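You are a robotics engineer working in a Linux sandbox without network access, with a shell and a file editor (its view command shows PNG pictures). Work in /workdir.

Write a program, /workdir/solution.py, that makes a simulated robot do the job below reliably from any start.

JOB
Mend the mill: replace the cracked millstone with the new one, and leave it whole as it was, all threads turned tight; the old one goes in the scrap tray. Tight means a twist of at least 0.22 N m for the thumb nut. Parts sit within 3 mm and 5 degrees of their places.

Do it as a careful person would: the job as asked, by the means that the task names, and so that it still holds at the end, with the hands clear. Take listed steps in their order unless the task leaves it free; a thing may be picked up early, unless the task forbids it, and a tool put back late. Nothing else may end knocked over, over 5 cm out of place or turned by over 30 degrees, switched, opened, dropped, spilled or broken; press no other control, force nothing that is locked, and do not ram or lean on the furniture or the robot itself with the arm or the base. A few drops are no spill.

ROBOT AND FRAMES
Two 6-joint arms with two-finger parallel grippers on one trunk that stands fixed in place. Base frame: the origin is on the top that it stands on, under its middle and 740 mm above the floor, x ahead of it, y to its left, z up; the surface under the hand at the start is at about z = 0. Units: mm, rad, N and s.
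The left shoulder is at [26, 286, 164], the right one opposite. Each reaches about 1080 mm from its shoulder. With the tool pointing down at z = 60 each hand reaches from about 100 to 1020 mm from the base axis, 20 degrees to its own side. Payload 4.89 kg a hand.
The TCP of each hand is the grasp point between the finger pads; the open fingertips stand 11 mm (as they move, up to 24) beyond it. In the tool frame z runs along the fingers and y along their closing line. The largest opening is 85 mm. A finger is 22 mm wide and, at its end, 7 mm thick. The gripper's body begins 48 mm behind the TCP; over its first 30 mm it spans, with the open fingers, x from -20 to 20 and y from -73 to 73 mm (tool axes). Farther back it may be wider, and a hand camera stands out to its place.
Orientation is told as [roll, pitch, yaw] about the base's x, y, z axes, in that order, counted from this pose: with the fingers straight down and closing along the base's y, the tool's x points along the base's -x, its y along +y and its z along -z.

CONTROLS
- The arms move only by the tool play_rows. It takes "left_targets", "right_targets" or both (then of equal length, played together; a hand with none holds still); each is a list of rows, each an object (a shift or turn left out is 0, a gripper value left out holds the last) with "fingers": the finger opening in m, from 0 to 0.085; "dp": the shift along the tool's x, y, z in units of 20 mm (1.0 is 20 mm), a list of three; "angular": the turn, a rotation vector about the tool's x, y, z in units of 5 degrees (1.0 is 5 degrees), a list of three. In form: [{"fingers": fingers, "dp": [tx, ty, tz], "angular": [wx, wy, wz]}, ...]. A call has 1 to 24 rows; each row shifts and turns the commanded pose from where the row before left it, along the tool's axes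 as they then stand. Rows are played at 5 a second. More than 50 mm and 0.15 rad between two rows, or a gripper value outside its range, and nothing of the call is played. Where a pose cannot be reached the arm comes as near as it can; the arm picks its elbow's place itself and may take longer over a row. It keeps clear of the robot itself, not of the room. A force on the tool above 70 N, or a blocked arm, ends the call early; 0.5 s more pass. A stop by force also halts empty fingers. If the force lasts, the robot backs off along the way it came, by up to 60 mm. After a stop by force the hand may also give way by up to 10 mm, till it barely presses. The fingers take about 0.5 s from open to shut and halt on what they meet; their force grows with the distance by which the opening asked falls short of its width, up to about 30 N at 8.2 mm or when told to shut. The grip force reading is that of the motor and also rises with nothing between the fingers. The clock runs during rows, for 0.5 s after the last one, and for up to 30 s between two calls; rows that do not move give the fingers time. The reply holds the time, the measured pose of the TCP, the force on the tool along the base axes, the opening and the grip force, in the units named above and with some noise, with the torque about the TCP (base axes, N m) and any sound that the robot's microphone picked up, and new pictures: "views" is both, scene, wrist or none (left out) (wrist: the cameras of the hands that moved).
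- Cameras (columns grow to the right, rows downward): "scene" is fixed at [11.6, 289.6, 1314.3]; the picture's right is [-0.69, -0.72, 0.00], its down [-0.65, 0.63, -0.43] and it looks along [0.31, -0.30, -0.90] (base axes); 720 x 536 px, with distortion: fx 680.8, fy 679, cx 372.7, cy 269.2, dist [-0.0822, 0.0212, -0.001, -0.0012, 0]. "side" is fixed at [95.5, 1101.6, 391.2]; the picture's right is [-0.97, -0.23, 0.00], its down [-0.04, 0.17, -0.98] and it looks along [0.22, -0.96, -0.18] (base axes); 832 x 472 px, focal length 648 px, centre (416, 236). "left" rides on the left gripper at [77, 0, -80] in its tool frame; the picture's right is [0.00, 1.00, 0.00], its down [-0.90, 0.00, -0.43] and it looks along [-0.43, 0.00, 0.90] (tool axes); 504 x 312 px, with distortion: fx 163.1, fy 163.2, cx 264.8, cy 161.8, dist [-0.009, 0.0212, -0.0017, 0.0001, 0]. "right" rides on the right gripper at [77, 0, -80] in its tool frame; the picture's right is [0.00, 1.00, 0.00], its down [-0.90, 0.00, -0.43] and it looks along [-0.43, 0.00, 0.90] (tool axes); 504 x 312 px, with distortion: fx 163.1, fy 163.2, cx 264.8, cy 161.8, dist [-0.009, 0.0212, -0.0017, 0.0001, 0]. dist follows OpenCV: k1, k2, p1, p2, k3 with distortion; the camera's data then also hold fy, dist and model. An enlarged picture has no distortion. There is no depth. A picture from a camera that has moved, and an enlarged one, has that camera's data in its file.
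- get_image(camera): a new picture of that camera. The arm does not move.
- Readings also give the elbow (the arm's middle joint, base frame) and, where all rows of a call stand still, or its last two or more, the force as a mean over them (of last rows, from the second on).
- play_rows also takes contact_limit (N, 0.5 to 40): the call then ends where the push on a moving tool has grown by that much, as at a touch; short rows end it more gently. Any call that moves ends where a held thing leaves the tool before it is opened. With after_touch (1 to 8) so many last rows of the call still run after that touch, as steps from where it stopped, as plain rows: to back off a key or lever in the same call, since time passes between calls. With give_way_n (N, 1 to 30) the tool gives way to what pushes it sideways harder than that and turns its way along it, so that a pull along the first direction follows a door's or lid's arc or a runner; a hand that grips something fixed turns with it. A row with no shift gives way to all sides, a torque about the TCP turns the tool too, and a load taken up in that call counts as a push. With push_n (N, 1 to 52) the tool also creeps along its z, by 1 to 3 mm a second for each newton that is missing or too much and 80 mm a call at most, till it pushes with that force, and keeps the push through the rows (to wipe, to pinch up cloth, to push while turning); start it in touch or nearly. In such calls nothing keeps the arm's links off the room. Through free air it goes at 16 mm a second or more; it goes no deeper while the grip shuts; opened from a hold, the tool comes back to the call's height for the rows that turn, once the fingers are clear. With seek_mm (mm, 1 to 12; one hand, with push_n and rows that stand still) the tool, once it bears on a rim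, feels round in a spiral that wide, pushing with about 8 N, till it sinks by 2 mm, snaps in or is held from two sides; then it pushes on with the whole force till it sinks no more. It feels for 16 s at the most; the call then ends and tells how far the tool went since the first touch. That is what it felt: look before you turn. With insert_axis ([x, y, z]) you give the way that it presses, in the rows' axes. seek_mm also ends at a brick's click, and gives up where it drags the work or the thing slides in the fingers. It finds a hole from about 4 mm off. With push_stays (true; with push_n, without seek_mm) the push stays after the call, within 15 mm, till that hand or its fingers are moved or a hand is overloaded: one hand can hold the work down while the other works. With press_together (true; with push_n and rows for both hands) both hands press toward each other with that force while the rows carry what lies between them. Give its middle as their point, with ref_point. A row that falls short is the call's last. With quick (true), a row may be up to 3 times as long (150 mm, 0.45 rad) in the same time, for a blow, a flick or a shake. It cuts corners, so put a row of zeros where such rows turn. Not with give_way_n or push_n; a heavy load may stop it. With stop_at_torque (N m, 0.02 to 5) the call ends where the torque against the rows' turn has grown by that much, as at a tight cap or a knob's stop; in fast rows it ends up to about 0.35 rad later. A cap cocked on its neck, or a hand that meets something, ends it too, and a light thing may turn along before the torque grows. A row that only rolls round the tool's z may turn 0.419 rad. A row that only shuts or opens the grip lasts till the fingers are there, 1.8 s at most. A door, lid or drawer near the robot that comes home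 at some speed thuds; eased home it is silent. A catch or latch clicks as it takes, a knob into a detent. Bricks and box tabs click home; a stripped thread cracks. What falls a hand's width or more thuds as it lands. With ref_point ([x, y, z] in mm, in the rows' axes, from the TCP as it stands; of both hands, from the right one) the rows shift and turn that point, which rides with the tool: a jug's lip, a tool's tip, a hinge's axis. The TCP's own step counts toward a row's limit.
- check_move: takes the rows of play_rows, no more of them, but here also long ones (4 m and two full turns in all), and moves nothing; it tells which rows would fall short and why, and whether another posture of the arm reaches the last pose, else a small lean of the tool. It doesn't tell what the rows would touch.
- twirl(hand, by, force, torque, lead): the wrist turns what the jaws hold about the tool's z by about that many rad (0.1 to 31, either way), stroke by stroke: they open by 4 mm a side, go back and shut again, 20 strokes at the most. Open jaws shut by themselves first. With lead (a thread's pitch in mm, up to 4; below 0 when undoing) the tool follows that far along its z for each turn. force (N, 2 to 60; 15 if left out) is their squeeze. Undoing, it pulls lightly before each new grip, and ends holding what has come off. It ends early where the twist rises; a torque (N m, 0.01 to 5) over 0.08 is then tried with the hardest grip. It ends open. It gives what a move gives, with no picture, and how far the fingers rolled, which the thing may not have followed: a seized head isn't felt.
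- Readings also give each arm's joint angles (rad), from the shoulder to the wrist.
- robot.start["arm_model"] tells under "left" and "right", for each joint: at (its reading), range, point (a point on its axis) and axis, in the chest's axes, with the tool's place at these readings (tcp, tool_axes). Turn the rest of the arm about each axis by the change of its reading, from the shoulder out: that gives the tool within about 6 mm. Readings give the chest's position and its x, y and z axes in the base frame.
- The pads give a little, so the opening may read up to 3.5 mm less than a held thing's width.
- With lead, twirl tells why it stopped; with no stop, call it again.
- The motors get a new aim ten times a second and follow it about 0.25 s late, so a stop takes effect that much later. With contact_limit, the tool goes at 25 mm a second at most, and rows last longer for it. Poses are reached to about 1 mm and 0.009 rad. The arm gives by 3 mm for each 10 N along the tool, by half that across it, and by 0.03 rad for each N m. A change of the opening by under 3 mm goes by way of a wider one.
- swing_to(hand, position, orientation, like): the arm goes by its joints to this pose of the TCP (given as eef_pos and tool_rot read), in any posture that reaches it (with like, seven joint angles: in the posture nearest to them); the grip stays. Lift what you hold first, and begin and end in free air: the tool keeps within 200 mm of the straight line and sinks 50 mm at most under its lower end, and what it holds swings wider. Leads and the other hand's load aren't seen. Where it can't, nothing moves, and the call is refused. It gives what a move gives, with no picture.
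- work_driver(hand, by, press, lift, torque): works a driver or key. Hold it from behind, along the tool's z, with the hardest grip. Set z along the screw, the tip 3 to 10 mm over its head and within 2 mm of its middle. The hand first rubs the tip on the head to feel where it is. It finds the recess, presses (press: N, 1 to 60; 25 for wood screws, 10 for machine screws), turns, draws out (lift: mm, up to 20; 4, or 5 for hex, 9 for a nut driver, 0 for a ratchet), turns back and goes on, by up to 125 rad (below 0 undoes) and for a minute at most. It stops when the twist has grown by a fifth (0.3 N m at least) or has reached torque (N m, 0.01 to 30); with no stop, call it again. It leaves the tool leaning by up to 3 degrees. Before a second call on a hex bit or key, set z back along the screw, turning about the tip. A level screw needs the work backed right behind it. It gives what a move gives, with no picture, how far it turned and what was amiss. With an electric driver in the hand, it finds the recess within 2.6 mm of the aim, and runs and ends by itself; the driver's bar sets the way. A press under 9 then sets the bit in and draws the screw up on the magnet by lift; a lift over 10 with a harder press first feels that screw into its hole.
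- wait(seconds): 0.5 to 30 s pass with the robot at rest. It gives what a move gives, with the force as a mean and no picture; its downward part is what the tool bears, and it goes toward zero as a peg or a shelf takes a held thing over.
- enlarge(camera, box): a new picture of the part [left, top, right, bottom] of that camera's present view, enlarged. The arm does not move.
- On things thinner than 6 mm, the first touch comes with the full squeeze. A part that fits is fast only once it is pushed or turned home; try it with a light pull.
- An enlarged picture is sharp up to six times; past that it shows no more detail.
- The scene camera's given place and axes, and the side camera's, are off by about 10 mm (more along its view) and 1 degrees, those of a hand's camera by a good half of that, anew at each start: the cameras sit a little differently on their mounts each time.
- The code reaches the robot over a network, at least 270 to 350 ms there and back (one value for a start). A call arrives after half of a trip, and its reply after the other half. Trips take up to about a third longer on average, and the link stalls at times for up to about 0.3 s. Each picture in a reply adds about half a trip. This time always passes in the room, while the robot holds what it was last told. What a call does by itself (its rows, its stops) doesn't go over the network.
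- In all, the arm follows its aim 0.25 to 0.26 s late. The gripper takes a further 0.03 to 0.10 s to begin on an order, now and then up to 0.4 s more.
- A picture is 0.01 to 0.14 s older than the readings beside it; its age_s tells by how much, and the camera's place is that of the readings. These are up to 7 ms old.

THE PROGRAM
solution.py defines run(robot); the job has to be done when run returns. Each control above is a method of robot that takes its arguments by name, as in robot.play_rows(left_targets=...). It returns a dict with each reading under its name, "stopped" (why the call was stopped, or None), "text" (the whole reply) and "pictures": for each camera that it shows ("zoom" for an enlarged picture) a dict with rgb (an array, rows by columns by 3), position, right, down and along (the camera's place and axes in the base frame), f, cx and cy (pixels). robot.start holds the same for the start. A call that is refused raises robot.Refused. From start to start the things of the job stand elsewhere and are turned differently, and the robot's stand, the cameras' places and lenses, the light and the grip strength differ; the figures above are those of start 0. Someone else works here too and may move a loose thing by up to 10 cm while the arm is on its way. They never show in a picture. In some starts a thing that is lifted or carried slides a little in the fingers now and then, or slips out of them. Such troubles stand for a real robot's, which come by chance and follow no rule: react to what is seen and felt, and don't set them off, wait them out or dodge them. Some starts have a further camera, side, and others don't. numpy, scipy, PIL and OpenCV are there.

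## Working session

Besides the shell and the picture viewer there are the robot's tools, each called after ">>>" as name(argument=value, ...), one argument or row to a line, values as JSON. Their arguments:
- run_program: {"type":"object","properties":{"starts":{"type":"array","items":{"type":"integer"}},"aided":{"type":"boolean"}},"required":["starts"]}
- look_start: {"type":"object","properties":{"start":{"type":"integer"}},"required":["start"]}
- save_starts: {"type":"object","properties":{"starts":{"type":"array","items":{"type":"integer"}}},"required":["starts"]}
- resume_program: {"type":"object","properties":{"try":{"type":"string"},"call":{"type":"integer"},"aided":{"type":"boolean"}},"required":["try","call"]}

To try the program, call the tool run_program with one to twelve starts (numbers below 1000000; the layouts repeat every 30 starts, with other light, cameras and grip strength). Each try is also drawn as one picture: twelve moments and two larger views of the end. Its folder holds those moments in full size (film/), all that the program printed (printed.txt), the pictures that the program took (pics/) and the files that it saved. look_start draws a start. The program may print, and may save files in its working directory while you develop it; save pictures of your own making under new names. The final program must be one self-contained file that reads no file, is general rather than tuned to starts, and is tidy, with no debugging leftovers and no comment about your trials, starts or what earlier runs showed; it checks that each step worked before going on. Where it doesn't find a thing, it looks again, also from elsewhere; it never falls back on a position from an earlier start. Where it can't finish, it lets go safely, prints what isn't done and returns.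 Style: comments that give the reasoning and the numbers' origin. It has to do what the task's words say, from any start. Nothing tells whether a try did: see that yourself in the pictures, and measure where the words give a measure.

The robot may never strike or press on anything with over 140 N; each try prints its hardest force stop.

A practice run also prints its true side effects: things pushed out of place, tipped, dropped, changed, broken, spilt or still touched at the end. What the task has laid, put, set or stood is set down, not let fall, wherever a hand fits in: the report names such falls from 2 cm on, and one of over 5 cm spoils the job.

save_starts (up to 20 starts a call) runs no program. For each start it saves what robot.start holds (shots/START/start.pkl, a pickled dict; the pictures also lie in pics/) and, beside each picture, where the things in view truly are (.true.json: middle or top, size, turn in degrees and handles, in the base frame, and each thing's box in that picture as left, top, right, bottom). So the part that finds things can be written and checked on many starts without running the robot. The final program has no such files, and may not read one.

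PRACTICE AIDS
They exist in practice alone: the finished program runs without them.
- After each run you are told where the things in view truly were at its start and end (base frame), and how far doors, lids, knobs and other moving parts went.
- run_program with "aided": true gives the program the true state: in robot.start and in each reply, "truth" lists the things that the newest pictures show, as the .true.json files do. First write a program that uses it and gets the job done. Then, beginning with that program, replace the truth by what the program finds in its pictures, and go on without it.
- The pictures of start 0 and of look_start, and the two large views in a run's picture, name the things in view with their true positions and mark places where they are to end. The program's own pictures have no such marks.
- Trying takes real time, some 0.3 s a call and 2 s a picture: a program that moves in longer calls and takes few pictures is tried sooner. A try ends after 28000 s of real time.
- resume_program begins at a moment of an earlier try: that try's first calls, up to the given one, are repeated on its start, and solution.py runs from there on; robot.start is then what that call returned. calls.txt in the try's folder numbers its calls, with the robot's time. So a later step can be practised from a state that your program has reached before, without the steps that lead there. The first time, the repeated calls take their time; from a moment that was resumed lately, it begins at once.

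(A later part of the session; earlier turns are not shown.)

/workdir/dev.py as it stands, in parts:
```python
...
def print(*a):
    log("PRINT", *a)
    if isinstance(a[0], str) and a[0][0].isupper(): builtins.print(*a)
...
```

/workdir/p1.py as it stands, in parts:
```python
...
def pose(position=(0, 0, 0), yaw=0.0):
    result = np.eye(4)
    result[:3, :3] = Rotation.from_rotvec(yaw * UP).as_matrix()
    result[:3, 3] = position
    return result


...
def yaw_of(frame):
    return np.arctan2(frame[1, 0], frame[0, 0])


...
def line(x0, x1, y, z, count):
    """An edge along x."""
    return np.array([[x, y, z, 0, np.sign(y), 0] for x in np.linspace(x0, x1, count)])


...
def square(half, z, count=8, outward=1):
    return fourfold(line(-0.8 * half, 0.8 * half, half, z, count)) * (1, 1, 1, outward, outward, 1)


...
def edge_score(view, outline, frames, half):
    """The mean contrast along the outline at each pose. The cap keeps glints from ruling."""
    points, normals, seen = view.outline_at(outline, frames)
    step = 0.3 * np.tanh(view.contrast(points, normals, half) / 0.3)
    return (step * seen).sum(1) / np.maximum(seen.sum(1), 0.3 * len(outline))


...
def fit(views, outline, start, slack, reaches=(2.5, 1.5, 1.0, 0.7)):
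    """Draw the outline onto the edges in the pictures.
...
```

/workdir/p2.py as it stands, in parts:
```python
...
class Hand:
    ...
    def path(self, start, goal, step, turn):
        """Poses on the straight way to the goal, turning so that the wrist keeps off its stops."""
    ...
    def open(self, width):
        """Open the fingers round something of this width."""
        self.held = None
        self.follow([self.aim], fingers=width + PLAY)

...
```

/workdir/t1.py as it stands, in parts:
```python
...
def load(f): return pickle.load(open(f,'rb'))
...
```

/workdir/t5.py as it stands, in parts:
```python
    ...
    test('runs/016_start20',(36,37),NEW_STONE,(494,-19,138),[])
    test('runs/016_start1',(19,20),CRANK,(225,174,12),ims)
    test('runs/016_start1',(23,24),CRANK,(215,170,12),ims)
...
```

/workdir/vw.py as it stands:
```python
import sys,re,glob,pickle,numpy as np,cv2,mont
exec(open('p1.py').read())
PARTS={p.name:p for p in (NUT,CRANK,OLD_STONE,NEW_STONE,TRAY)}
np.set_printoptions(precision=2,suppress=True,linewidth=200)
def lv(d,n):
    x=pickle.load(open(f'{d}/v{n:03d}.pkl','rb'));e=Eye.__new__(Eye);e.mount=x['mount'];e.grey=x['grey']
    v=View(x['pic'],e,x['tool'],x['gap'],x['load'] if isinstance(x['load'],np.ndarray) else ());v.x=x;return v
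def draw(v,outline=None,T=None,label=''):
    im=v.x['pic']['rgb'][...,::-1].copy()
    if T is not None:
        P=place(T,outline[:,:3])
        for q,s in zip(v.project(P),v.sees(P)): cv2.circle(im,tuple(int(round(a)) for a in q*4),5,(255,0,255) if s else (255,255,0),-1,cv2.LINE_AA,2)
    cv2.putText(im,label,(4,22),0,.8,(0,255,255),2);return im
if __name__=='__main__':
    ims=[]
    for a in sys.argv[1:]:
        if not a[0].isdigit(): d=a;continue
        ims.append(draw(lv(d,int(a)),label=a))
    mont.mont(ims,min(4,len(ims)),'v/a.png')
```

```bash
cd /workdir; grep -n "take_off_nut\|grip nut\|feel 16\|truth.*nut\|nut_height\|roll\|take_off_crank" runs/018_start8/log.txt | cut -c1-125 | awk 'NR<=13 || (NR>=24 && NR<=36) || (NR>=56 && NR<=72)'; for d in 016_start1 016_start11 016_start17 016_start7 016_start2 017_start20 018_start4 018_start5; do echo $d; grep "feel 16" runs/$d/log.txt | cut -c1-110; done
```

```text
5:     ~truth v0 thumb nut [320.0, -10.0, 104.0] -90.0 0 [96.0, 112.0]
18: take_off_nut   [t38 <321.4 -13.1 188.9|-0.1 -0.1 149.3> F[-0. -0. -0.] g85.1]
22:   nut_height 96.00  -> 96.05 
23:   grip nut 34  -> None t61 <320.2 -11.1 121.6|0.0 0.0 -118.8> F[ 0. -0.  0.] g33.9
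24:   grip nut 34  -> None t72 <320.6 -10.0 122.0|0.0 -0.1 -119.1> F[ 0. -0. -1.] g33.4
25:   grip nut 34  -> None t82 <320.7 -10.1 123.4|-0.1 0.0 -119.1> F[-2.  4. -0.] g33.8
26:   grip nut 34  -> None t93 <320.4 -10.6 125.2|-0.2 -0.1 -119.0> F[-3.  4.  0.] g33.9
27:   grip nut 34  -> None t105 <320.4 -9.9 125.9|-0.1 -0.1 -119.3> F[ 0. -0. -0.] g33.0
28:   grip nut 34  -> None t116 <320.6 -10.3 127.4|-0.2 -0.1 -118.8> F[-0.  1.  0.] g33.4
29:   grip nut 34  -> None t127 <320.2 -10.7 129.4|-0.1 0.2 -119.0> F[-4.  3.  2.] g33.9
30:   feel 16 step=1.50 limit=4 -> True t132 <320.6 -10.3 135.4|-0.1 0.0 -158.2> F[-2. -2.  0.] g33.9
31:   grip nut 34  -> None t141 <320.5 -10.2 128.7|-0.0 -0.2 -119.1> F[-1.  0.  0.] g32.9
32:   feel 16 step=1.50 limit=4 -> True t146 <320.8 -10.0 129.7|-0.1 -0.1 -158.5> F[-0. -0. -0.] g34.0
43:   grip nut 34  -> None t222 <320.6 -10.2 129.1|-0.2 -0.1 -118.8> F[-1.  3.  0.] g33.3
44:   feel 16 step=1.50 limit=4 -> True t228 <320.8 -10.1 129.5|0.0 -0.2 -158.3> F[-1. -0.  0.] g34.2
45:   !! take_off_nut Setback('the thumb nut does not come off') t229 <320.8 -10.1 129.5|0.0 -0.2 -158.3> F[-0.  1. -1.] g34.
50: take_off_nut   [t236 <319.6 -10.5 194.5|0.0 0.0 -158.4> F[-0.  0. -1.] g49.1]
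53:     ~truth v9 thumb nut [321.0, -10.0, 112.0] -9.0 0 [104.0, 120.0]
58:   grip nut 34  -> None t279 <320.5 -9.4 130.7|0.1 0.0 -118.4> F[ 2. -3.  0.] g33.4
59:   feel 16 step=1.50 limit=4 -> True t284 <321.0 -9.8 131.8|0.2 -0.0 -157.8> F[-0. -1. -0.] g33.9
60:   grip nut 34  -> None t293 <320.7 -9.7 129.8|0.0 0.0 -118.7> F[ 3. -4.  0.] g33.5
61:   feel 16 step=1.50 limit=4 -> True t298 <320.6 -9.8 129.8|0.1 0.0 -158.4> F[-1.  0. -1.] g33.9
62:   grip nut 34  -> None t306 <320.6 -9.6 130.1|0.2 0.0 -118.5> F[ 2. -3.  1.] g32.9
63:   feel 16 step=1.50 limit=4 -> True t312 <320.7 -9.8 129.8|0.1 0.1 -158.1> F[ 0. -0. -0.] g33.8
64:   grip nut 34  -> None t321 <320.6 -9.5 130.3|0.2 0.0 -118.9> F[ 3. -3.  0.] g33.1
65:   feel 16 step=1.50 limit=4 -> True t326 <321.2 -9.6 130.0|0.2 -0.1 -158.0> F[ 1.  0. -0.] g33.7
85:   feel 16 step=1.50 limit=4 -> True t461 <320.2 -9.9 128.5|0.2 -0.1 -158.3> F[0. 0. 0.] g34.2
86:   !! take_off_nut Setback('the thumb nut does not come off') t462 <320.2 -9.9 128.5|0.2 -0.1 -158.3> F[-0. -0. -0.] g34.2
91: take_off_nut   [t469 <320.7 -10.4 195.4|0.2 0.0 -158.3> F[-1. -0.  0.] g49.6]
97:   grip nut 34  -> None t513 <320.4 -10.4 129.1|-0.2 0.0 -119.1> F[-1.  3.  1.] g33.0
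98:   feel 16 step=1.50 limit=4 -> True t518 <320.8 -9.7 130.5|0.1 0.0 -158.6> F[ 0. -0. -0.] g33.8
99:   grip nut 34  -> None t527 <320.6 -9.7 129.9|-0.1 0.2 -118.3> F[-2.  3. -1.] g32.9
100:   feel 16 step=1.50 limit=4 -> True t532 <320.7 -9.9 130.0|-0.3 0.0 -157.5> F[ 0.  1. -1.] g34.0
101:   grip nut 34  -> None t541 <320.8 -10.2 130.1|-0.2 0.3 -119.0> F[-2.  2.  2.] g33.3
102:   feel 16 step=1.50 limit=4 -> True t546 <320.8 -10.1 130.2|-0.1 0.2 -158.7> F[-0.  0. -0.] g33.9
103:   grip nut 34  -> None t554 <320.1 -10.8 130.8|0.1 0.3 -119.0> F[-1. -0.  3.] g33.3
104:   feel 16 step=1.50 limit=4 -> True t560 <320.8 -9.8 130.2|0.0 0.0 -158.7> F[ 0. -0. -0.] g33.8
105:   grip nut 34  -> None t568 <320.1 -10.4 129.8|-0.1 0.2 -118.8> F[-2.  2. -0.] g33.2
106:   feel 16 step=1.50 limit=4 -> True t573 <320.3 -10.4 129.6|-0.2 0.2 -157.8> F[ 0.  0. -0.] g33.6
107:   grip nut 34  -> None t582 <320.7 -10.1 129.7|0.0 0.0 -119.1> F[-0.  0. -1.] g33.6
108:   feel 16 step=1.50 limit=4 -> False t588 <320.4 -10.5 145.7|-0.1 -0.1 -158.5> F[-1.  1. -1.] g33.6
111:     ~truth v19 thumb nut [165.0, -12.0, 76.0] 111.0 0 [68.0, 84.0]
115: take_off_crank   [t608 <165.5 -11.2 26.3|-0.4 -0.2 -0.1> F[-1.  1.  0.] g48.6]
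016_start1
   feel 16 step=1.50 limit=4 -> False t136 <270.8 40.3 146.8|-0.2 -0.2 -149.9> F[-1.  0. -2.] g33.1
016_start11
   feel 16 step=1.50 limit=4 -> False t134 <320.9 40.1 147.0|0.1 0.0 -153.8> F[-1. -0. -0.] g34.1
016_start17
   feel 16 step=1.50 limit=4 -> False t138 <370.6 -210.2 146.6|0.0 -0.1 173.0> F[-1.  0. -1.] g34.0
016_start7
   feel 16 step=1.50 limit=4 -> False t138 <371.1 -10.2 146.0|-0.0 -0.1 -161.4> F[-1. -0. -1.] g33.7
016_start2
   feel 16 step=1.50 limit=4 -> False t139 <370.1 -9.6 146.9|0.2 0.0 -162.0> F[-0. -0. -2.] g33.7
017_start20
   feel 16 step=1.50 limit=4 -> False t140 <320.0 40.1 147.1|0.2 0.1 -154.1> F[ 0.  1. -2.] g33.9
018_start4
   feel 16 step=1.50 limit=4 -> False t135 <320.8 40.8 147.6|0.1 -0.1 -153.9> F[ 0. -1. -1.] g34.1
018_start5
   feel 16 step=1.50 limit=4 -> False t146 <320.2 -59.3 146.7|0.1 0.0 -162.8> F[ 1.  0. -1.] g33.6
```

```bash
cd /workdir && cat > solution.py <<'E'
def run(robot):
    def go(tag,rows,**k):
        r=robot.play_rows(right_targets=rows,**k)
        print(tag,(r["stopped"] or "")[:22],r["right_eef_pos"][2],r["right_ft_force"],r["right_torque"][2],r["right_joint angles"][6],r["right_finger_gap"],[l for l in r["text"].split("\n") if "sound" in l or "heard" in l])
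        return r
    for i in range(3): go("in",[{"angular":[0,0,4.5]}]*3)
    for i in range(3):
        go("out",[{"angular":[0,0,-4.5]}]*3)
    r=go("pull",[{"dp":[0,0,-0.075]}]*4,contact_limit=8)
    if r["stopped"]:
        for i in range(3): go("plain pull",[{"dp":[0,0,-0.06]}])
E
```

```text
(no output)
```

>>> resume_program(
  try="018_start8",
  call=80,
)

```text
start 8: the program ran to its end; ended at 155 s after 7 calls; force stops 0; side effects: fm nut is still touched; picture: runs/020_start8/film.png
truly, at the start (base frame, mm): new millstone middle [375.0, 190.0, 25.0], turned 95.0 degrees; mill crank middle [321.0, -46.0, 113.0], turned -90.0 degrees; thumb nut middle [320.0, -10.0, 104.0], turned -90.0 degrees; cracked millstone middle [320.0, -10.0, 71.0], turned -90.0 degrees; scrap tray top [280.0, -245.0, 4.0], turned -101.0 degrees; leaflet middle [572.0, 10.0, 133.0], turned -98.0 degrees; press spindle middle [380.0, 315.0, 56.0], turned -90.0 degrees; spindle holder middle [380.0, 315.0, 18.0], turned -90.0 degrees; scrap tray middle [280.0, -245.0, 13.0], turned -101.0 degrees
truly, at the end (base frame, mm): new millstone middle [375.0, 190.0, 25.0], turned 95.0 degrees; mill crank middle [320.0, -49.0, 111.0], turned -90.0 degrees; thumb nut middle [320.0, -10.0, 118.0], turned -8.0 degrees; cracked millstone middle [320.0, -10.0, 71.0], turned -90.0 degrees; scrap tray top [280.0, -245.0, 4.0], turned -101.0 degrees; leaflet middle [572.0, 10.0, 133.0], turned -98.0 degrees; scrap tray middle [280.0, -245.0, 13.0], turned -101.0 degrees; press spindle middle [380.0, 315.0, 56.0], turned -90.0 degrees; spindle holder middle [380.0, 315.0, 18.0], turned -90.0 degrees; wing nut middle [286.0, 335.0, 12.0], turned -50.0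 degrees; cross beam middle [196.0, 400.0, 14.0], turned -87.0 degrees; wing nut middle [286.0, 420.0, 12.0], turned -90.0 degrees
in  129.7 [-0.7, -2.5, -2.8] 0.0 -1.62 34.0 []
in  129.5 [0.5, 0.2, -3.1] -0.01 -0.443 34.0 []
in  129.0 [0.5, 0.2, -2.9] 0.0 0.738 34.0 []
out  129.3 [-2.4, 2.8, -3.3] -0.03 -0.449 34.0 []
out  129.5 [-0.3, 0.1, -2.2] 0.02 -1.621 34.0 []
out  129.6 [-0.4, 0.2, -0.2] 0.03 -2.798 34.0 []
pull  136.5 [0.0, 0.0, -1.4] -0.01 -2.8 34.0 []
```

```bash
cd /workdir && cat > t7.py <<'E'
from vw import *
hubonly=np.vstack([square(19.9, 11.6), square(11.6, 11.6, outward=-1),square(20,0.5)])
for d,ns,g in (('runs/016_start1',(19,20),pose((226.5,177.8,0),np.radians(-149))),('runs/016_start1',(23,24),pose((228.4,182.9,0),np.radians(-153.4))),('runs/018_start6',(74,75,76),pose((125.2,-61.1,0),np.radians(-90)))):
    V=[lv(d,n) for n in ns]
    T,f=fit(V,hubonly,g,(5,5,0.01,0.001,0.001,0.1)); print(d,T[:3,3],np.degrees(yaw_of(T)),f)
    A=np.arange(9,17,.25);B=np.arange(4,16,.25)
    S=np.array([[sum(edge_score(v,np.vstack([line(25,62,a,z,20),line(25,62,-a,z,20)]),[T],0.5)[0] for v in V) for z in B] for a in A])
    i,j=np.unravel_index(S.argmax(),S.shape);print(' arm half',A[i],'z',B[j],S.max())
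    A=np.arange(17,23,.25)
    S=np.array([[sum(edge_score(v,square(a,z),[T],0.5)[0] for v in V) for z in B] for a in A])
    i,j=np.unravel_index(S.argmax(),S.shape);print(' hub half',A[i],'z',B[j],S.max())
E
python3 t7.py; python3 - <<'E'
import pickle,numpy as np
s=pickle.load(open('/workdir/shots/8/start.pkl','rb'))
m=s['arm_model']['right']
for k,v in m.items(): print(k,np.round(v,2).tolist())
E
python3 - <<'E'
import sys; sys.path.insert(0,'/workdir')
import os; os.chdir('/workdir')
from vw import *
ims=[]
for d,n,box in (('runs/018_start4',13,(150,90,290,240)),('runs/018_start4',14,(205,85,355,215)),('runs/018_start5',18,None),('runs/018_start6',13,None)):
    im=lv(d,n).x['pic']['rgb'][...,::-1]
    if box: im=cv2.resize(im[box[1]:box[3],box[0]:box[2]],None,fx=313/(box[3]-box[1]),fy=313/(box[3]-box[1]),interpolation=cv2.INTER_CUBIC)
    ims.append(im[:313])
cv2.imwrite('v/a.png',np.hstack(ims))
E
```

```text
runs/016_start1 [226.86 177.7   -0.  ] -148.7891866535396 0.9236111111111112
 arm half 12.75 z 10.0 0.27662951289041293
 hub half 20.75 z 10.25 0.20951892878365724
runs/016_start1 [228.43 182.69   0.  ] -153.21212426410435 0.8680555555555556
 arm half 14.0 z 5.25 0.21642764214317334
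 hub half 20.5 z 10.25 0.22452763248597069
runs/018_start6 [124.93 -61.46   0.  ] -90.01329169306302 0.81
 arm half 13.0 z 9.0 0.25393596952163383
 hub half 19.75 z 13.75 0.19680088753855668
at [0.11, -0.06, 0.0, 1.54, 1.48, 1.57, 0.11]
range [[-2.97, 2.97], [-1.66, 1.95], [0.0, 0.0], [0.03, 2.86], [-1.15, 4.76], [-2.97, 2.97], [-3.05, 3.05]]
point [[60.0, -420.0, 0.0], [45.3, -282.8, 0.0], [45.3, -282.8, 0.0], [34.4, -415.7, 424.3], [422.7, -374.0, 459.0], [409.1, -247.8, 459.0], [508.5, -237.1, 359.0]]
axis [[0.0, 0.0, 1.0], [-0.11, 0.99, 0.0], [0.0, 0.0, 0.0], [-0.11, 0.99, 0.0], [0.11, -0.99, 0.0], [-0.99, -0.11, 0.0], [0.0, 0.0, -1.0]]Traceback (most recent call last):
  File "<stdin>", line 4, in <module>
    return _wrapfunc(a, 'round', decimals=decimals, out=out)
    return _wrapit(obj, method, *args, **kwds)
    result = getattr(arr, method)(*args, **kwds)
numpy._core._exceptions._UFuncOutputCastingError: Cannot cast ufunc 'multiply' output from dtype('float64') to dtype('bool') with casting rule 'same_kind'
```

View /workdir/v/a.png

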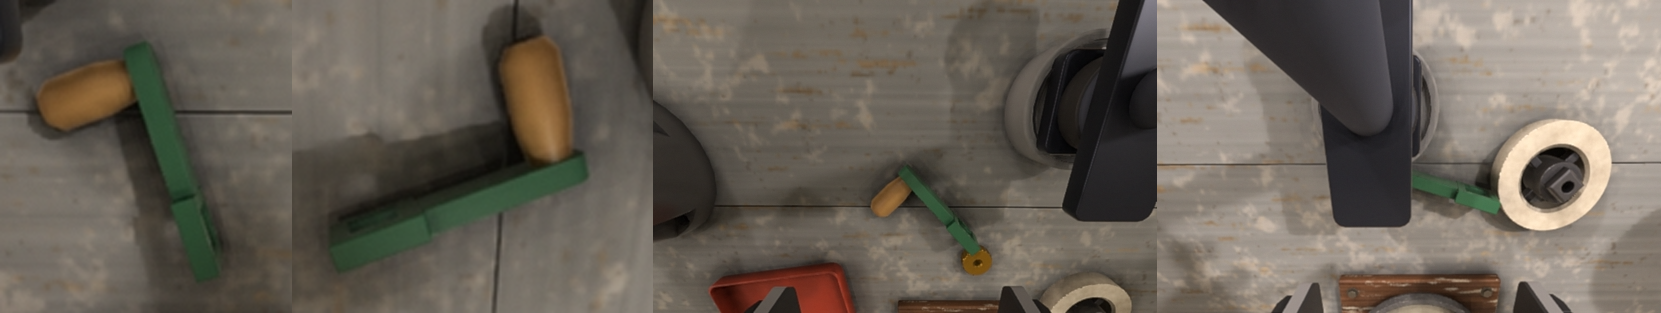

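```bash
cd /workdir && wc -l p1.py p2.py p3.py dev.py chaos.py && cat mk.sh && cat p1.py
```

```text
  549 p1.py
  169 p2.py
  679 p3.py
   87 dev.py
   21 chaos.py
 1505 total
#!/bin/sh
cd /workdir
if [ "$1" = final ]; then cat p1.py p2.py p3.py > solution.py
elif [ "$1" = chaos ]; then (cat p1.py p2.py p3.py dev.py; echo "CHAOS = $2"; cat chaos.py) > solution.py
else cat p1.py p2.py p3.py dev.py > solution.py; fi
python3 -m py_compile solution.py
"""Mend the mill: swap the cracked millstone for the new one.

The right hand does the work and its camera does the looking. In the order of the leaflet the
thumb nut, the crank and the cracked stone come off; the new stone, the crank and the nut go on.

Units are mm, rad, N and N m. A pose is a 4 x 4 matrix in the base frame. A part's own frame has
its origin where its hole meets its underside, z up along the hole, x along the crank's arm.
"""
from contextlib import suppress
from dataclasses import dataclass, replace
from typing import Callable

import cv2
import numpy as np
from scipy.ndimage import map_coordinates
from scipy.optimize import least_squares
from scipy.spatial.transform import Rotation

UP = np.array([0.0, 0.0, 1.0])
QUARTER = np.pi / 2


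# ---------------------------------------------------------------- geometry

def pose(position=(0, 0, 0), yaw=0.0):
    result = np.eye(4)
    result[:3, :3] = Rotation.from_rotvec(yaw * UP).as_matrix()
    result[:3, 3] = position
    return result


def motion(six):
    """The pose of a shift (first three numbers) and a rotation vector (last three)."""
    result = pose(six[:3])
    result[:3, :3] = Rotation.from_rotvec(six[3:]).as_matrix()
    return result


def six_of(frame):
    return np.r_[frame[:3, 3], Rotation.from_matrix(frame[:3, :3]).as_rotvec()]


def place(frame, points):
    return points @ frame[:3, :3].T + frame[:3, 3]


def shifted(frame, by):
    return pose(by) @ frame


def raised(frame, by):
    return shifted(frame, by * UP)


def yaw_of(frame):
    return np.arctan2(frame[1, 0], frame[0, 0])


def tilt_of(frame):
    return np.arccos(np.clip(frame[2, 2], -1, 1))


def unit(vectors):
    return vectors / np.linalg.norm(vectors, axis=-1, keepdims=True).clip(1e-9)


def apart(a, b):
    """The level distance between two poses."""
    return np.linalg.norm(a[:2, 3] - b[:2, 3])


def wrap(angle, period=2 * np.pi):
    return (angle + period / 2) % period - period / 2


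def grid(xs, ys, z=0.0):
    return np.stack(np.meshgrid(xs, ys, [z], indexing="ij"), -1).reshape(-1, 3)


# The tool's axes with the fingers straight down and no yaw; the camera is then on the -x side.
FINGERS_DOWN = np.diag([-1.0, 1.0, -1.0, 1.0])


def hand_at(position, yaw):
    return pose(position, yaw) @ FINGERS_DOWN


# ---------------------------------------------------------------- the parts
# An outline is an array of rows (point on an edge, normal of the wall there). Below z = 3 the wall
# meets the underside, elsewhere a face that looks up. The wall of a hole has `outward` = -1.

def circle(radius, z, count=36, outward=1):
    angle = np.arange(count) * 2 * np.pi / count
    normal = np.stack([np.cos(angle), np.sin(angle), 0 * angle], -1)
    return np.hstack([radius * normal + z * UP, outward * normal])


def line(x0, x1, y, z, count):
    """An edge along x."""
    return np.array([[x, y, z, 0, np.sign(y), 0] for x in np.linspace(x0, x1, count)])


def fourfold(outline):
    turns = [pose(yaw=k * QUARTER) for k in range(4)]
    return np.vstack([np.hstack([place(t, outline[:, :3]), place(t, outline[:, 3:])]) for t in turns])


def square(half, z, count=8, outward=1):
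    return fourfold(line(-0.8 * half, 0.8 * half, half, z, count)) * (1, 1, 1, outward, outward, 1)


def rings(z, *radii):
    return np.vstack([circle(radius, z, 16)[:, :3] for radius in radii])


def ramp(value, low, high):
    return np.clip((value - low) / (high - low), 0, 1)


# Colours are counted with the grey table as (1, 1, 1). Each test gives 0 to 1. Its two limits lie
# between the part's own value and that of the nearest look-alike, both named beside it.

def share(rgb, weights):
    return rgb @ np.array(weights, np.float32) / (rgb.sum(-1) + 0.2)


def brass(rgb):
    return ramp(np.minimum(share(rgb, (1, 0, -1)), share(rgb, (0, 1, -1))), 0.15, 0.25)  # 0.33; wood 0.15


def green(rgb):
    return ramp(np.minimum(share(rgb, (-1, 1, 0)), share(rgb, (0, 1, -1))), 0.02, 0.07)  # 0.12; table 0


def red(rgb):
    return ramp(share(rgb, (1, -2, 1)), 0.12, 0.22)  # 0.3; the mill's wooden base 0.09


def cream(rgb):
    return 1 - ramp(share(rgb, (1, 0, -1)), 0.08, 0.14)  # 0.04; the brown stone 0.16


def brown(rgb):
    return ramp(share(rgb, (1, 0, -1)), 0.07, 0.13) * (1 - red(rgb)) * (1 - brass(rgb))


def lightness(rgb):
    """Logarithmic, so that a stone's ring beats its iron hub (4 to 1) alike in sun and shade."""
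    return np.log(rgb.mean(-1) + 0.05) / np.log(3)


def pale(rgb):
    return ramp(lightness(rgb), -0.6, 0.5)  # the stones 0.1 and 0.45; the mill's base -0.5


def iron(rgb):
    return 1 - ramp(lightness(rgb), -0.7, -0.2)  # -0.9; table 0


def beech(rgb):
    return brown(rgb) * pale(rgb)


@dataclass(eq=False)
class Part:
    name: str
    colour: Callable
    face: np.ndarray      # points that show the part, however it is turned about its hole
    ground: np.ndarray    # points that show its hole or what lies round it
    outline: np.ndarray
    period: float         # the turn after which it looks the same; 0 for a round part
    radius: float         # how far it extends from its hole
    columns: np.ndarray   # its bulk, as rows (middle of the top, radius)
    marks: np.ndarray = None  # edges that tell its turn
    lobes: np.ndarray = None  # points that have its colour only at the right turn
    stony: bool = False       # told from its ground by lightness rather than by colour
    hull: np.ndarray = None   # the upper and lower edges of its coloured body
    stalk: tuple = None       # what tells up from down: (points in it, its colour)
    hold: tuple = None        # the proper grip: (x, height of the fingertips, width)
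    round_hold: tuple = None  # the same on a round piece, which the fingers can take from any side
    weight: float = 0.0

    @property
    def top(self):
        return self.face[0, 2]

    @property
    def turns(self):
        """The turns about its hole that leave it looking the same."""
        return np.arange(0, 2 * np.pi - 0.01, self.period or QUARTER / 2)


# The sizes are measured on the parts. Each hold leaves the fingertips 2 to 3 mm above whatever
# lies under the gripped faces.
NUT = Part("thumb nut", brass, rings(16, 9, 13), rings(16, 27),
           np.vstack([circle(16.5, 16, 48), circle(5.8, 16, 24, -1), circle(16.7, 0, 40)]),
           period=0, radius=17, columns=np.array([[0, 0, 16, 17]]),
           hull=np.vstack([circle(16.7, z, 24) for z in (0, 16)]),
           hold=(0, 2.5, 34), round_hold=(0, 2.5, 34), weight=1.1)
HUB = np.vstack([square(19.9, 11.6), square(11.6, 11.6, outward=-1),
                 line(25, 62, 13, 10, 8), line(25, 62, -13, 10, 8)])
CRANK = Part("crank", green, rings(12, 17.5, 19), rings(12, 3, 38),
             np.vstack([HUB, square(20, 0.5), square(11.5, 2, outward=-1)]),
             period=2 * np.pi, radius=94,
             columns=np.array([[0, 0, 12, 25], [32, 0, 10, 14], [54, 0, 10, 14], [80, 0, 58, 13]]),
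             marks=HUB, lobes=grid(np.linspace(26, 60, 6), (-8, 0, 8), 11),
             hull=np.vstack([square(half, z, 3, way) for half, way in ((20, 1), (11.5, -1)) for z in (0, 12)]
                            + [line(26, 88, y, z, 6) for y in (-13, 13) for z in (0, 10)]),
             stalk=(np.vstack([rings(z, 7)[::4] for z in (20, 35, 50)]) + (80, 0, 0), beech),
             hold=(0, 1, 40), round_hold=(80, 26, 24), weight=1.7)
STONE = dict(face=rings(26, 38, 47), ground=rings(26, 8, 20, 72),
             outline=np.vstack([circle(52, 25.5, 48), circle(33, 26, 36, -1), circle(5.5, 50, 16, -1),
                                square(9.5, 50, 5)]),
             period=QUARTER, radius=52, columns=np.array([[0, 0, 26, 52], [0, 0, 50, 19]]),
             marks=np.vstack([square(9.5, 50), square(11, 48.5)]), stony=True,
             hull=np.vstack([circle(r, z, 20, way) for r, way in ((52, 1), (33, -1)) for z in (0, 26)]),
             stalk=(np.vstack([rings(36, 15)[::2], rings(48, 8)[::2]]), iron),
             hold=(0, 40.5, 22), round_hold=(0, 28, 38), weight=5.4)
OLD_STONE = Part("cracked millstone", brown, **STONE)
NEW_STONE = Part("new millstone", cream, **STONE)
TRAY_RIM = fourfold(line(-70, 70, 76, 25, 12))[:, :3]
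TRAY = Part("scrap tray", red, rings(25, 68, 77), rings(25, 112, 120),
            np.vstack([square(77.7, 25, 14), square(80.3, 23, 14)]),
            period=QUARTER, radius=110, columns=np.insert(TRAY_RIM, 3, 7, axis=1),
            marks=square(80, 25, 14), lobes=TRAY_RIM)

TIP = 23  # how far the nearly shut fingertips stand beyond the TCP


def grip_on(hold, yaw=0.0, pitch=0.0):
    """The tool's pose in the part's frame. Pitched, a pad (22 mm wide) keeps its lower corner at
    the hold's height and just short of the middle."""
    x, z, _ = hold
    corner = pose((8 * np.sin(pitch), 0, 11 * abs(np.sin(pitch))))
    return pose((x, 0, z), yaw) @ corner @ motion([0, 0, 0, 0, -pitch, 0]) @ hand_at(TIP * UP, 0)


# ---------------------------------------------------------------- seeing

class Eye:
    """The hand camera: its pose in the tool frame, its lens, and the colour that grey has in it."""

    def __init__(self, picture, tool):
        camera = pose(picture["position"])
        camera[:3, :3] = np.stack([picture["right"], picture["down"], picture["along"]], 1)
        self.mount = np.linalg.inv(tool) @ camera
        self.focal = picture["f"]
        self.centre = np.array([picture["cx"], picture["cy"]])
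        self.size = np.array(picture["rgb"].shape[1::-1])
        self.grey = np.full(3, 110.0)

    def box(self, tool, points):
        """The part of the camera's picture that holds these points, or None if it has none."""
        local = place(np.linalg.inv(tool @ self.mount), points)
        pixels = local[:, :2] / np.maximum(local[:, 2:], 1) * self.focal + self.centre
        low, high = np.clip(pixels.min(0), 0, self.size), np.clip(pixels.max(0), 0, self.size)
        if (high - low).min() < 8:
            return None
        return [int(value) for value in np.r_[low, high]]


class View:
    """An enlarged (and so undistorted) picture, with the hand's pose and opening at the time."""

    def __init__(self, picture, eye, tool, gap, load=()):
        self.eye, self.tool, self.gap = eye, tool, gap
        self.load = load  # the columns of a held part, in the tool frame; it hides what lies behind
        self.rgb = cv2.GaussianBlur(picture["rgb"].astype(np.float32), (0, 0), 0.8)
        self.focal = picture["f"]
        self.centre = np.array([picture["cx"], picture["cy"]])
        self.tested = {}

    @property
    def camera(self):
        return self.tool @ self.eye.mount

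    def project(self, points, camera=None):
        local = place(np.linalg.inv(self.camera if camera is None else camera), points)
        return local[..., :2] / np.maximum(local[..., 2:], 1) * self.focal + self.centre

    def sees(self, points):
        """Which points lie in the picture and not behind the gripper."""
        pixels = self.project(points)
        inside = ((pixels > 2) & (pixels < np.array(self.rgb.shape[1::-1]) - 3)).all(-1)
        lens = self.eye.mount[:3, 3]
        ray = place(np.linalg.inv(self.tool), points) - lens
        # Follow each ray through the slab that the 22 mm wide fingers fill.
        for x in (12, 0, -12):
            part = (x - lens[0]) / np.minimum(ray[..., 0], -1e-6)
            y, z = abs(lens[1] + part * ray[..., 1]), lens[2] + part * ray[..., 2]
            outer = self.gap / 2 + np.where(z > -6, 11, 32)
            inside &= ~((part < 1) & ((z < -30) | ((z < 25) & (y > self.gap / 2 - 1.5) & (y < outer))))
        for x, y, top, radius in self.load:
            for z in (top, top + 26):
                crossing = lens + ray * ((z - lens[2]) / np.maximum(ray[..., 2], 1e-6))[..., None]
                inside &= np.linalg.norm(crossing[..., :2] - (x, y), axis=-1) > radius + 4
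        return inside

    def edges(self, outline, frames):
        """The outline at each of these poses: its points, the directions across it as the lens
        sees it (outward where it bounds the part), and how far wall and face turn to the lens."""
        frames = np.array(frames)
        turns = frames[:, :3, :3].swapaxes(1, 2)
        points = outline[:, :3] @ turns + frames[:, None, :3, 3]
        walls = outline[:, 3:] @ turns
        faces = np.where(outline[:, 2:3] > 3, 1, -1) * frames[:, None, :3, 2]
        to_lens = unit(self.camera[:3, 3] - points)
        wall, face = (walls * to_lens).sum(-1), (faces * to_lens).sum(-1)
        across = unit(face[..., None] * walls - wall[..., None] * faces) * np.sign(face)[..., None]
        return points, across, wall, face

    def outline_at(self, outline, frames):
        """The outline's points and directions across at each of these poses, and which show."""
        points, across, wall, face = self.edges(outline, frames)
        return points, across, self.sees(points) & ((wall > 0.2) | (face > 0))

    def image(self, test):
        """The picture as a colour test sees it."""
        if test not in self.tested:
            self.tested[test] = test(self.rgb / self.eye.grey)
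        return self.tested[test]

    def sample(self, image, points):
        pixels = self.project(points)
        return map_coordinates(image, [pixels[..., 1], pixels[..., 0]], order=1, mode="nearest")

    def colours(self, points):
        return np.stack([self.sample(self.rgb[..., k], points) for k in range(3)], -1) / self.eye.grey

    def likeness(self, part, places):
        """How much the colours round each place look like the part lying there; nan if unseen."""
        def mean(test, points):
            points = places[:, None] + points
            seen = self.sees(points)
            total = (self.sample(self.image(test), points) * seen).sum(1)
            return np.where(seen.mean(1) > 0.4, total / np.maximum(seen.sum(1), 1), np.nan)

        face = mean(part.colour, part.face)
        if part.stony:
            return face * (mean(lightness, part.face) - mean(lightness, part.ground))
        return face - mean(part.colour, part.ground)

    def contrast(self, points, normals, half):
        """The step in colour across an edge; the root evens out light and dark surfaces."""
        inner, outer = (np.sqrt(self.colours(points + side * half * normals)) for side in (-1, 1))
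        return np.linalg.norm(outer - inner, axis=-1)

    def grain(self, frame):
        """The length that one pixel covers at this pose."""
        return np.linalg.norm(frame[:3, 3] - self.camera[:3, 3]) / self.focal


def spots_like(views, part, places, count=4):
    """The `count` best distinct places for the part, as (likeness, place), best first.

    The worst view counts. A picture of the part on the leaflet is not at the part's height, so
    it falls on different places from different viewpoints and drops out.
    """
    score = np.nan_to_num(np.fmin.reduce([view.likeness(part, places) for view in views]), nan=-9)
    found = []
    for _ in range(count):
        best = score.argmax()
        found.append((score[best], places[best]))
        score[np.linalg.norm(places - places[best], axis=1) < 40] = -9
    return found


def edge_score(view, outline, frames, half):
    """The mean contrast along the outline at each pose. The cap keeps glints from ruling."""
    points, normals, seen = view.outline_at(outline, frames)
    step = 0.3 * np.tanh(view.contrast(points, normals, half) / 0.3)
    return (step * seen).sum(1) / np.maximum(seen.sum(1), 0.3 * len(outline))


def best_of(view, outline, frames, half):
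    return frames[edge_score(view, outline, frames, half).argmax()]


def fit(views, outline, start, slack, reaches=(2.5, 1.5, 1.0, 0.7)):
    """Draw the outline onto the edges in the pictures.

    `slack` says how far the pose may be off, along and about the part's axes. Returns the pose
    and the share of the visible outline that has an edge within half a millimetre or a pixel.
    """
    slack = np.array(slack, float)
    six = np.zeros(6)
    for reach in reaches:
        frame, matches = start @ motion(six), []
        for view in views:
            points, normals, seen = view.outline_at(outline, [frame])
            rows, points, normals = outline[seen[0]], points[seen], normals[seen]
            tangents = np.cross(UP, rows[:, 3:]) @ frame[:3, :3].T
            grain = view.grain(frame)
            offsets = np.linspace(-1.5, 1.5, 31) * max(reach, 2 * grain)
            probes = points[:, None] + offsets[:, None] * normals[:, None]
            step = np.mean([view.contrast(probes + k * grain * tangents[:, None], normals[:, None], grain)
                            for k in (-1.5, 0, 1.5)], axis=0)
            # Only true peaks count; of those, the near and the strong.
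            peaks = (step >= np.roll(step, 1, 1)) & (step >= np.roll(step, -1, 1))
            peaks[:, [0, -1]] = False
            merit = peaks * np.sqrt(step) * np.exp(-(1.5 * offsets / offsets[-1]) ** 2)
            index = np.arange(len(rows)), merit.argmax(1)
            weight = ramp(step[index], 0.01, 0.06) * peaks[index]
            target = view.project(probes[index])
            across = (view.project(probes[index] + tangents) - target)[:, ::-1] * (1, -1)
            across *= grain / np.linalg.norm(across, axis=1, keepdims=True).clip(1e-6)
            matches.append((view, rows[:, :3], target, across, weight, max(0.5, grain)))

        def misses(trial):
            moved = start @ motion(trial)
            return [((view.project(place(moved, points)) - target) * across).sum(1)
                    for view, points, target, across, _, _ in matches]

        def residuals(trial):
            # A Cauchy loss, written out so that the slack terms stay plain squares.
            parts = [match[4] * np.sign(miss) * np.sqrt(np.log1p((2 * miss / match[5]) ** 2))
                     for miss, match in zip(misses(trial), matches)]
            return np.concatenate(parts + [trial / slack])

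        six = least_squares(residuals, six, x_scale=slack, max_nfev=30).x
    hits = np.concatenate([(abs(miss) < match[5]) & (match[4] > 0.3) for miss, match in zip(misses(six), matches)])
    return start @ motion(six), hits.sum() / max(len(hits), 0.3 * len(outline))


LEVEL = (5, 5, 0.05, 0.001, 0.001, 0.1)   # slack of a part that lies flat at a known height
FREE = (5, 5, 5, 0.1, 0.1, 0.1)           # of one that may lean
GRIPPED = (4, 0.3, 4, 0.01, 0.1, 0.01)    # of one between the pads: it slides and swings along them


def near(frame, reach, step):
    span = np.arange(-reach, reach + step / 2, step)
    return frame[:3, 3] + grid(span, span)


def pinpoint(view, part, guess, reach, slack=LEVEL):
    """The part's pose within `reach` of the guess: by colour first, then by its edges.

    Returns the pose, its likeness in colour and the share of its outline that was found.
    """
    likeness, middle = spots_like([view], part, near(guess, reach, max(1.5, reach / 25)), 1)[0]
    frame = pose(middle, yaw_of(guess))
    for spread, step in ((8, 1.0), (4, 0.5)):
        half = max(step, view.grain(frame))
        if part.period:
            frame = best_turn(view, part, frame, 2 * half)
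        frame = best_of(view, part.outline, [pose(p, yaw_of(frame)) for p in near(frame, spread, step)], half)
    if part.period:
        frame = best_turn(view, part, frame, half)
    frame, found = fit([view], part.outline, frame, slack)
    return frame, likeness, found


def best_turn(view, part, frame, half):
    """The part's turn about its hole. A true edge has contrast across it and none along it."""
    frames = [frame @ pose(yaw=yaw) for yaw in np.arange(0, part.period, 0.03)]
    along = np.hstack([part.marks[:, :3], np.cross(UP, part.marks[:, 3:])])
    score = edge_score(view, part.marks, frames, half) - edge_score(view, along, frames, half)
    if part.lobes is not None:
        points = np.array([place(frame, part.lobes) for frame in frames])
        seen = view.sees(points)
        score += 0.2 * (part.colour(view.colours(points)) * seen).sum(1) / (seen.sum(1) + 1)
    return frames[score.argmax()]


def shape_score(view, part, frames, half):
    """How well the part's silhouette at each pose parts its colour from what lies behind it."""
    tone = view.image(part.colour) * (view.image(pale) if part.stony else 1)
    points, across, wall, face = view.edges(part.hull, frames)
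    hole = (part.hull[:, :2] * part.hull[:, 3:5]).sum(1) < 0
    bounds = (wall * face < 0) & ~(hole & (face < 0))
    seen = view.sees(points)
    inner, outer = (view.sample(tone, points + side * half * across) for side in (-1, 1))
    score = ((1.3 * inner - outer) * bounds * seen).sum(1) / np.maximum(bounds.sum(1), 1)
    if part.stalk:
        stalk, colour = part.stalk
        points = stalk @ frames[:, :3, :3].swapaxes(1, 2) + frames[:, None, :3, 3]
        score += 0.25 * view.sample(view.image(colour), points).mean(1)
    return score


def lying(views, part, spot):
    """The pose of a part that lies anyhow near this point, and the share of its outline found.

    Many poses climb the silhouette's score side by side, in ever smaller steps, and the worse
    half drops out each round. The edges decide between the last few.
    """
    random = np.random.default_rng(0)
    middle = part.hull[:, :3].mean(0)
    size = min(part.radius, 50)

    def frames_of(turns, middles):
        frames = np.tile(np.eye(4), (len(middles), 1, 1))
        frames[:, :3, :3], frames[:, :3, 3] = turns.as_matrix(), middles - turns.apply(middle)
        return frames

    def score_of(turns, middles, half):
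        return sum(shape_score(view, part, frames_of(turns, middles), half) for view in views)

    count = 1024
    turns = Rotation.from_quat(random.normal(size=(count, 4)))
    # The point may be the part's middle or lie anywhere out to its edges.
    anchors = (random.choice(part.hull[:, :3], count) - middle) * random.random((count, 1))
    middles = spot - turns.apply(anchors) + random.normal(size=(count, 3)) * size / 6
    for step in np.geomspace(size / 4, 0.7, 8):
        half = np.clip(step, 1.5, 6)
        score = score_of(turns, middles, half)
        for _ in range(8):
            tries = max(1, 256 // count)
            which = np.tile(np.arange(count), tries)
            noise = random.normal(size=(len(which), 6)) * step * random.random((len(which), 1))
            new_turns = Rotation.from_rotvec(noise[:, 3:] / size * 1.5) * turns[which]
            new_middles = middles[which] + noise[:, :3]
            scores = np.r_[score, score_of(new_turns, new_middles, half)]
            best = scores.reshape(-1, count).argmax(0) * count + np.arange(count)
            turns = Rotation.concatenate([turns, new_turns])[best]
            middles, score = np.vstack([middles, new_middles])[best], scores[best]
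        count //= 2
        keep = np.argsort(-score)[:count]
        turns, middles = turns[keep], middles[keep]

    fits, outline = [], np.vstack([part.outline, part.hull])
    for frame in frames_of(turns, middles):
        # The nut's two faces are alike, and a stone shows which way its hub points only from the side.
        if part is not CRANK and tilt_of(frame) > (2.0 if part.stony else QUARTER):
            frame = frame @ motion([0, 0, part.top, np.pi, 0, 0])
        if part.stony:
            frame, _ = fit(views, part.hull, frame, FREE, (2.5, 1.5))
            frame = best_turn(min(views, key=lambda view: view.tool[:3, 2] @ frame[:3, 2]), part, frame, 1.0)
        fits.append(fit(views, outline, frame, FREE))
    frames = np.array([frame for frame, _ in fits])
    merit = sum(shape_score(view, part, frames, 1.5) + 3 * edge_score(view, outline, frames, 0.7) for view in views)
    return fits[merit.argmax()]


def in_hand(view, part, guess):
    """The held part's pose in the tool frame, and the share of its outline that was found.

    Between the pads it can only slide along them and swing about their closing line. A swing
    looks much like a slide, so each swing gets its own fit and the sharpest outline wins.
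    """
    pivot = pose((part.hold[1] + 5) * UP)
    slides = np.arange(-10, 10.1, 1.0)
    fits = []
    for swing in np.arange(-0.24, 0.25, 0.06):
        frames = [view.tool @ guess @ pivot @ motion([x, 0, z, 0, swing, 0]) @ np.linalg.inv(pivot)
                  for x in slides for z in slides]
        fits.append(fit([view], part.outline, best_of(view, part.outline, frames, 1.0), GRIPPED, (1.5, 1.0, 0.7)))
    frame, found = fits[edge_score(view, part.outline, [frame for frame, _ in fits], 0.5).argmax()]
    return np.linalg.inv(view.tool) @ frame, found
```

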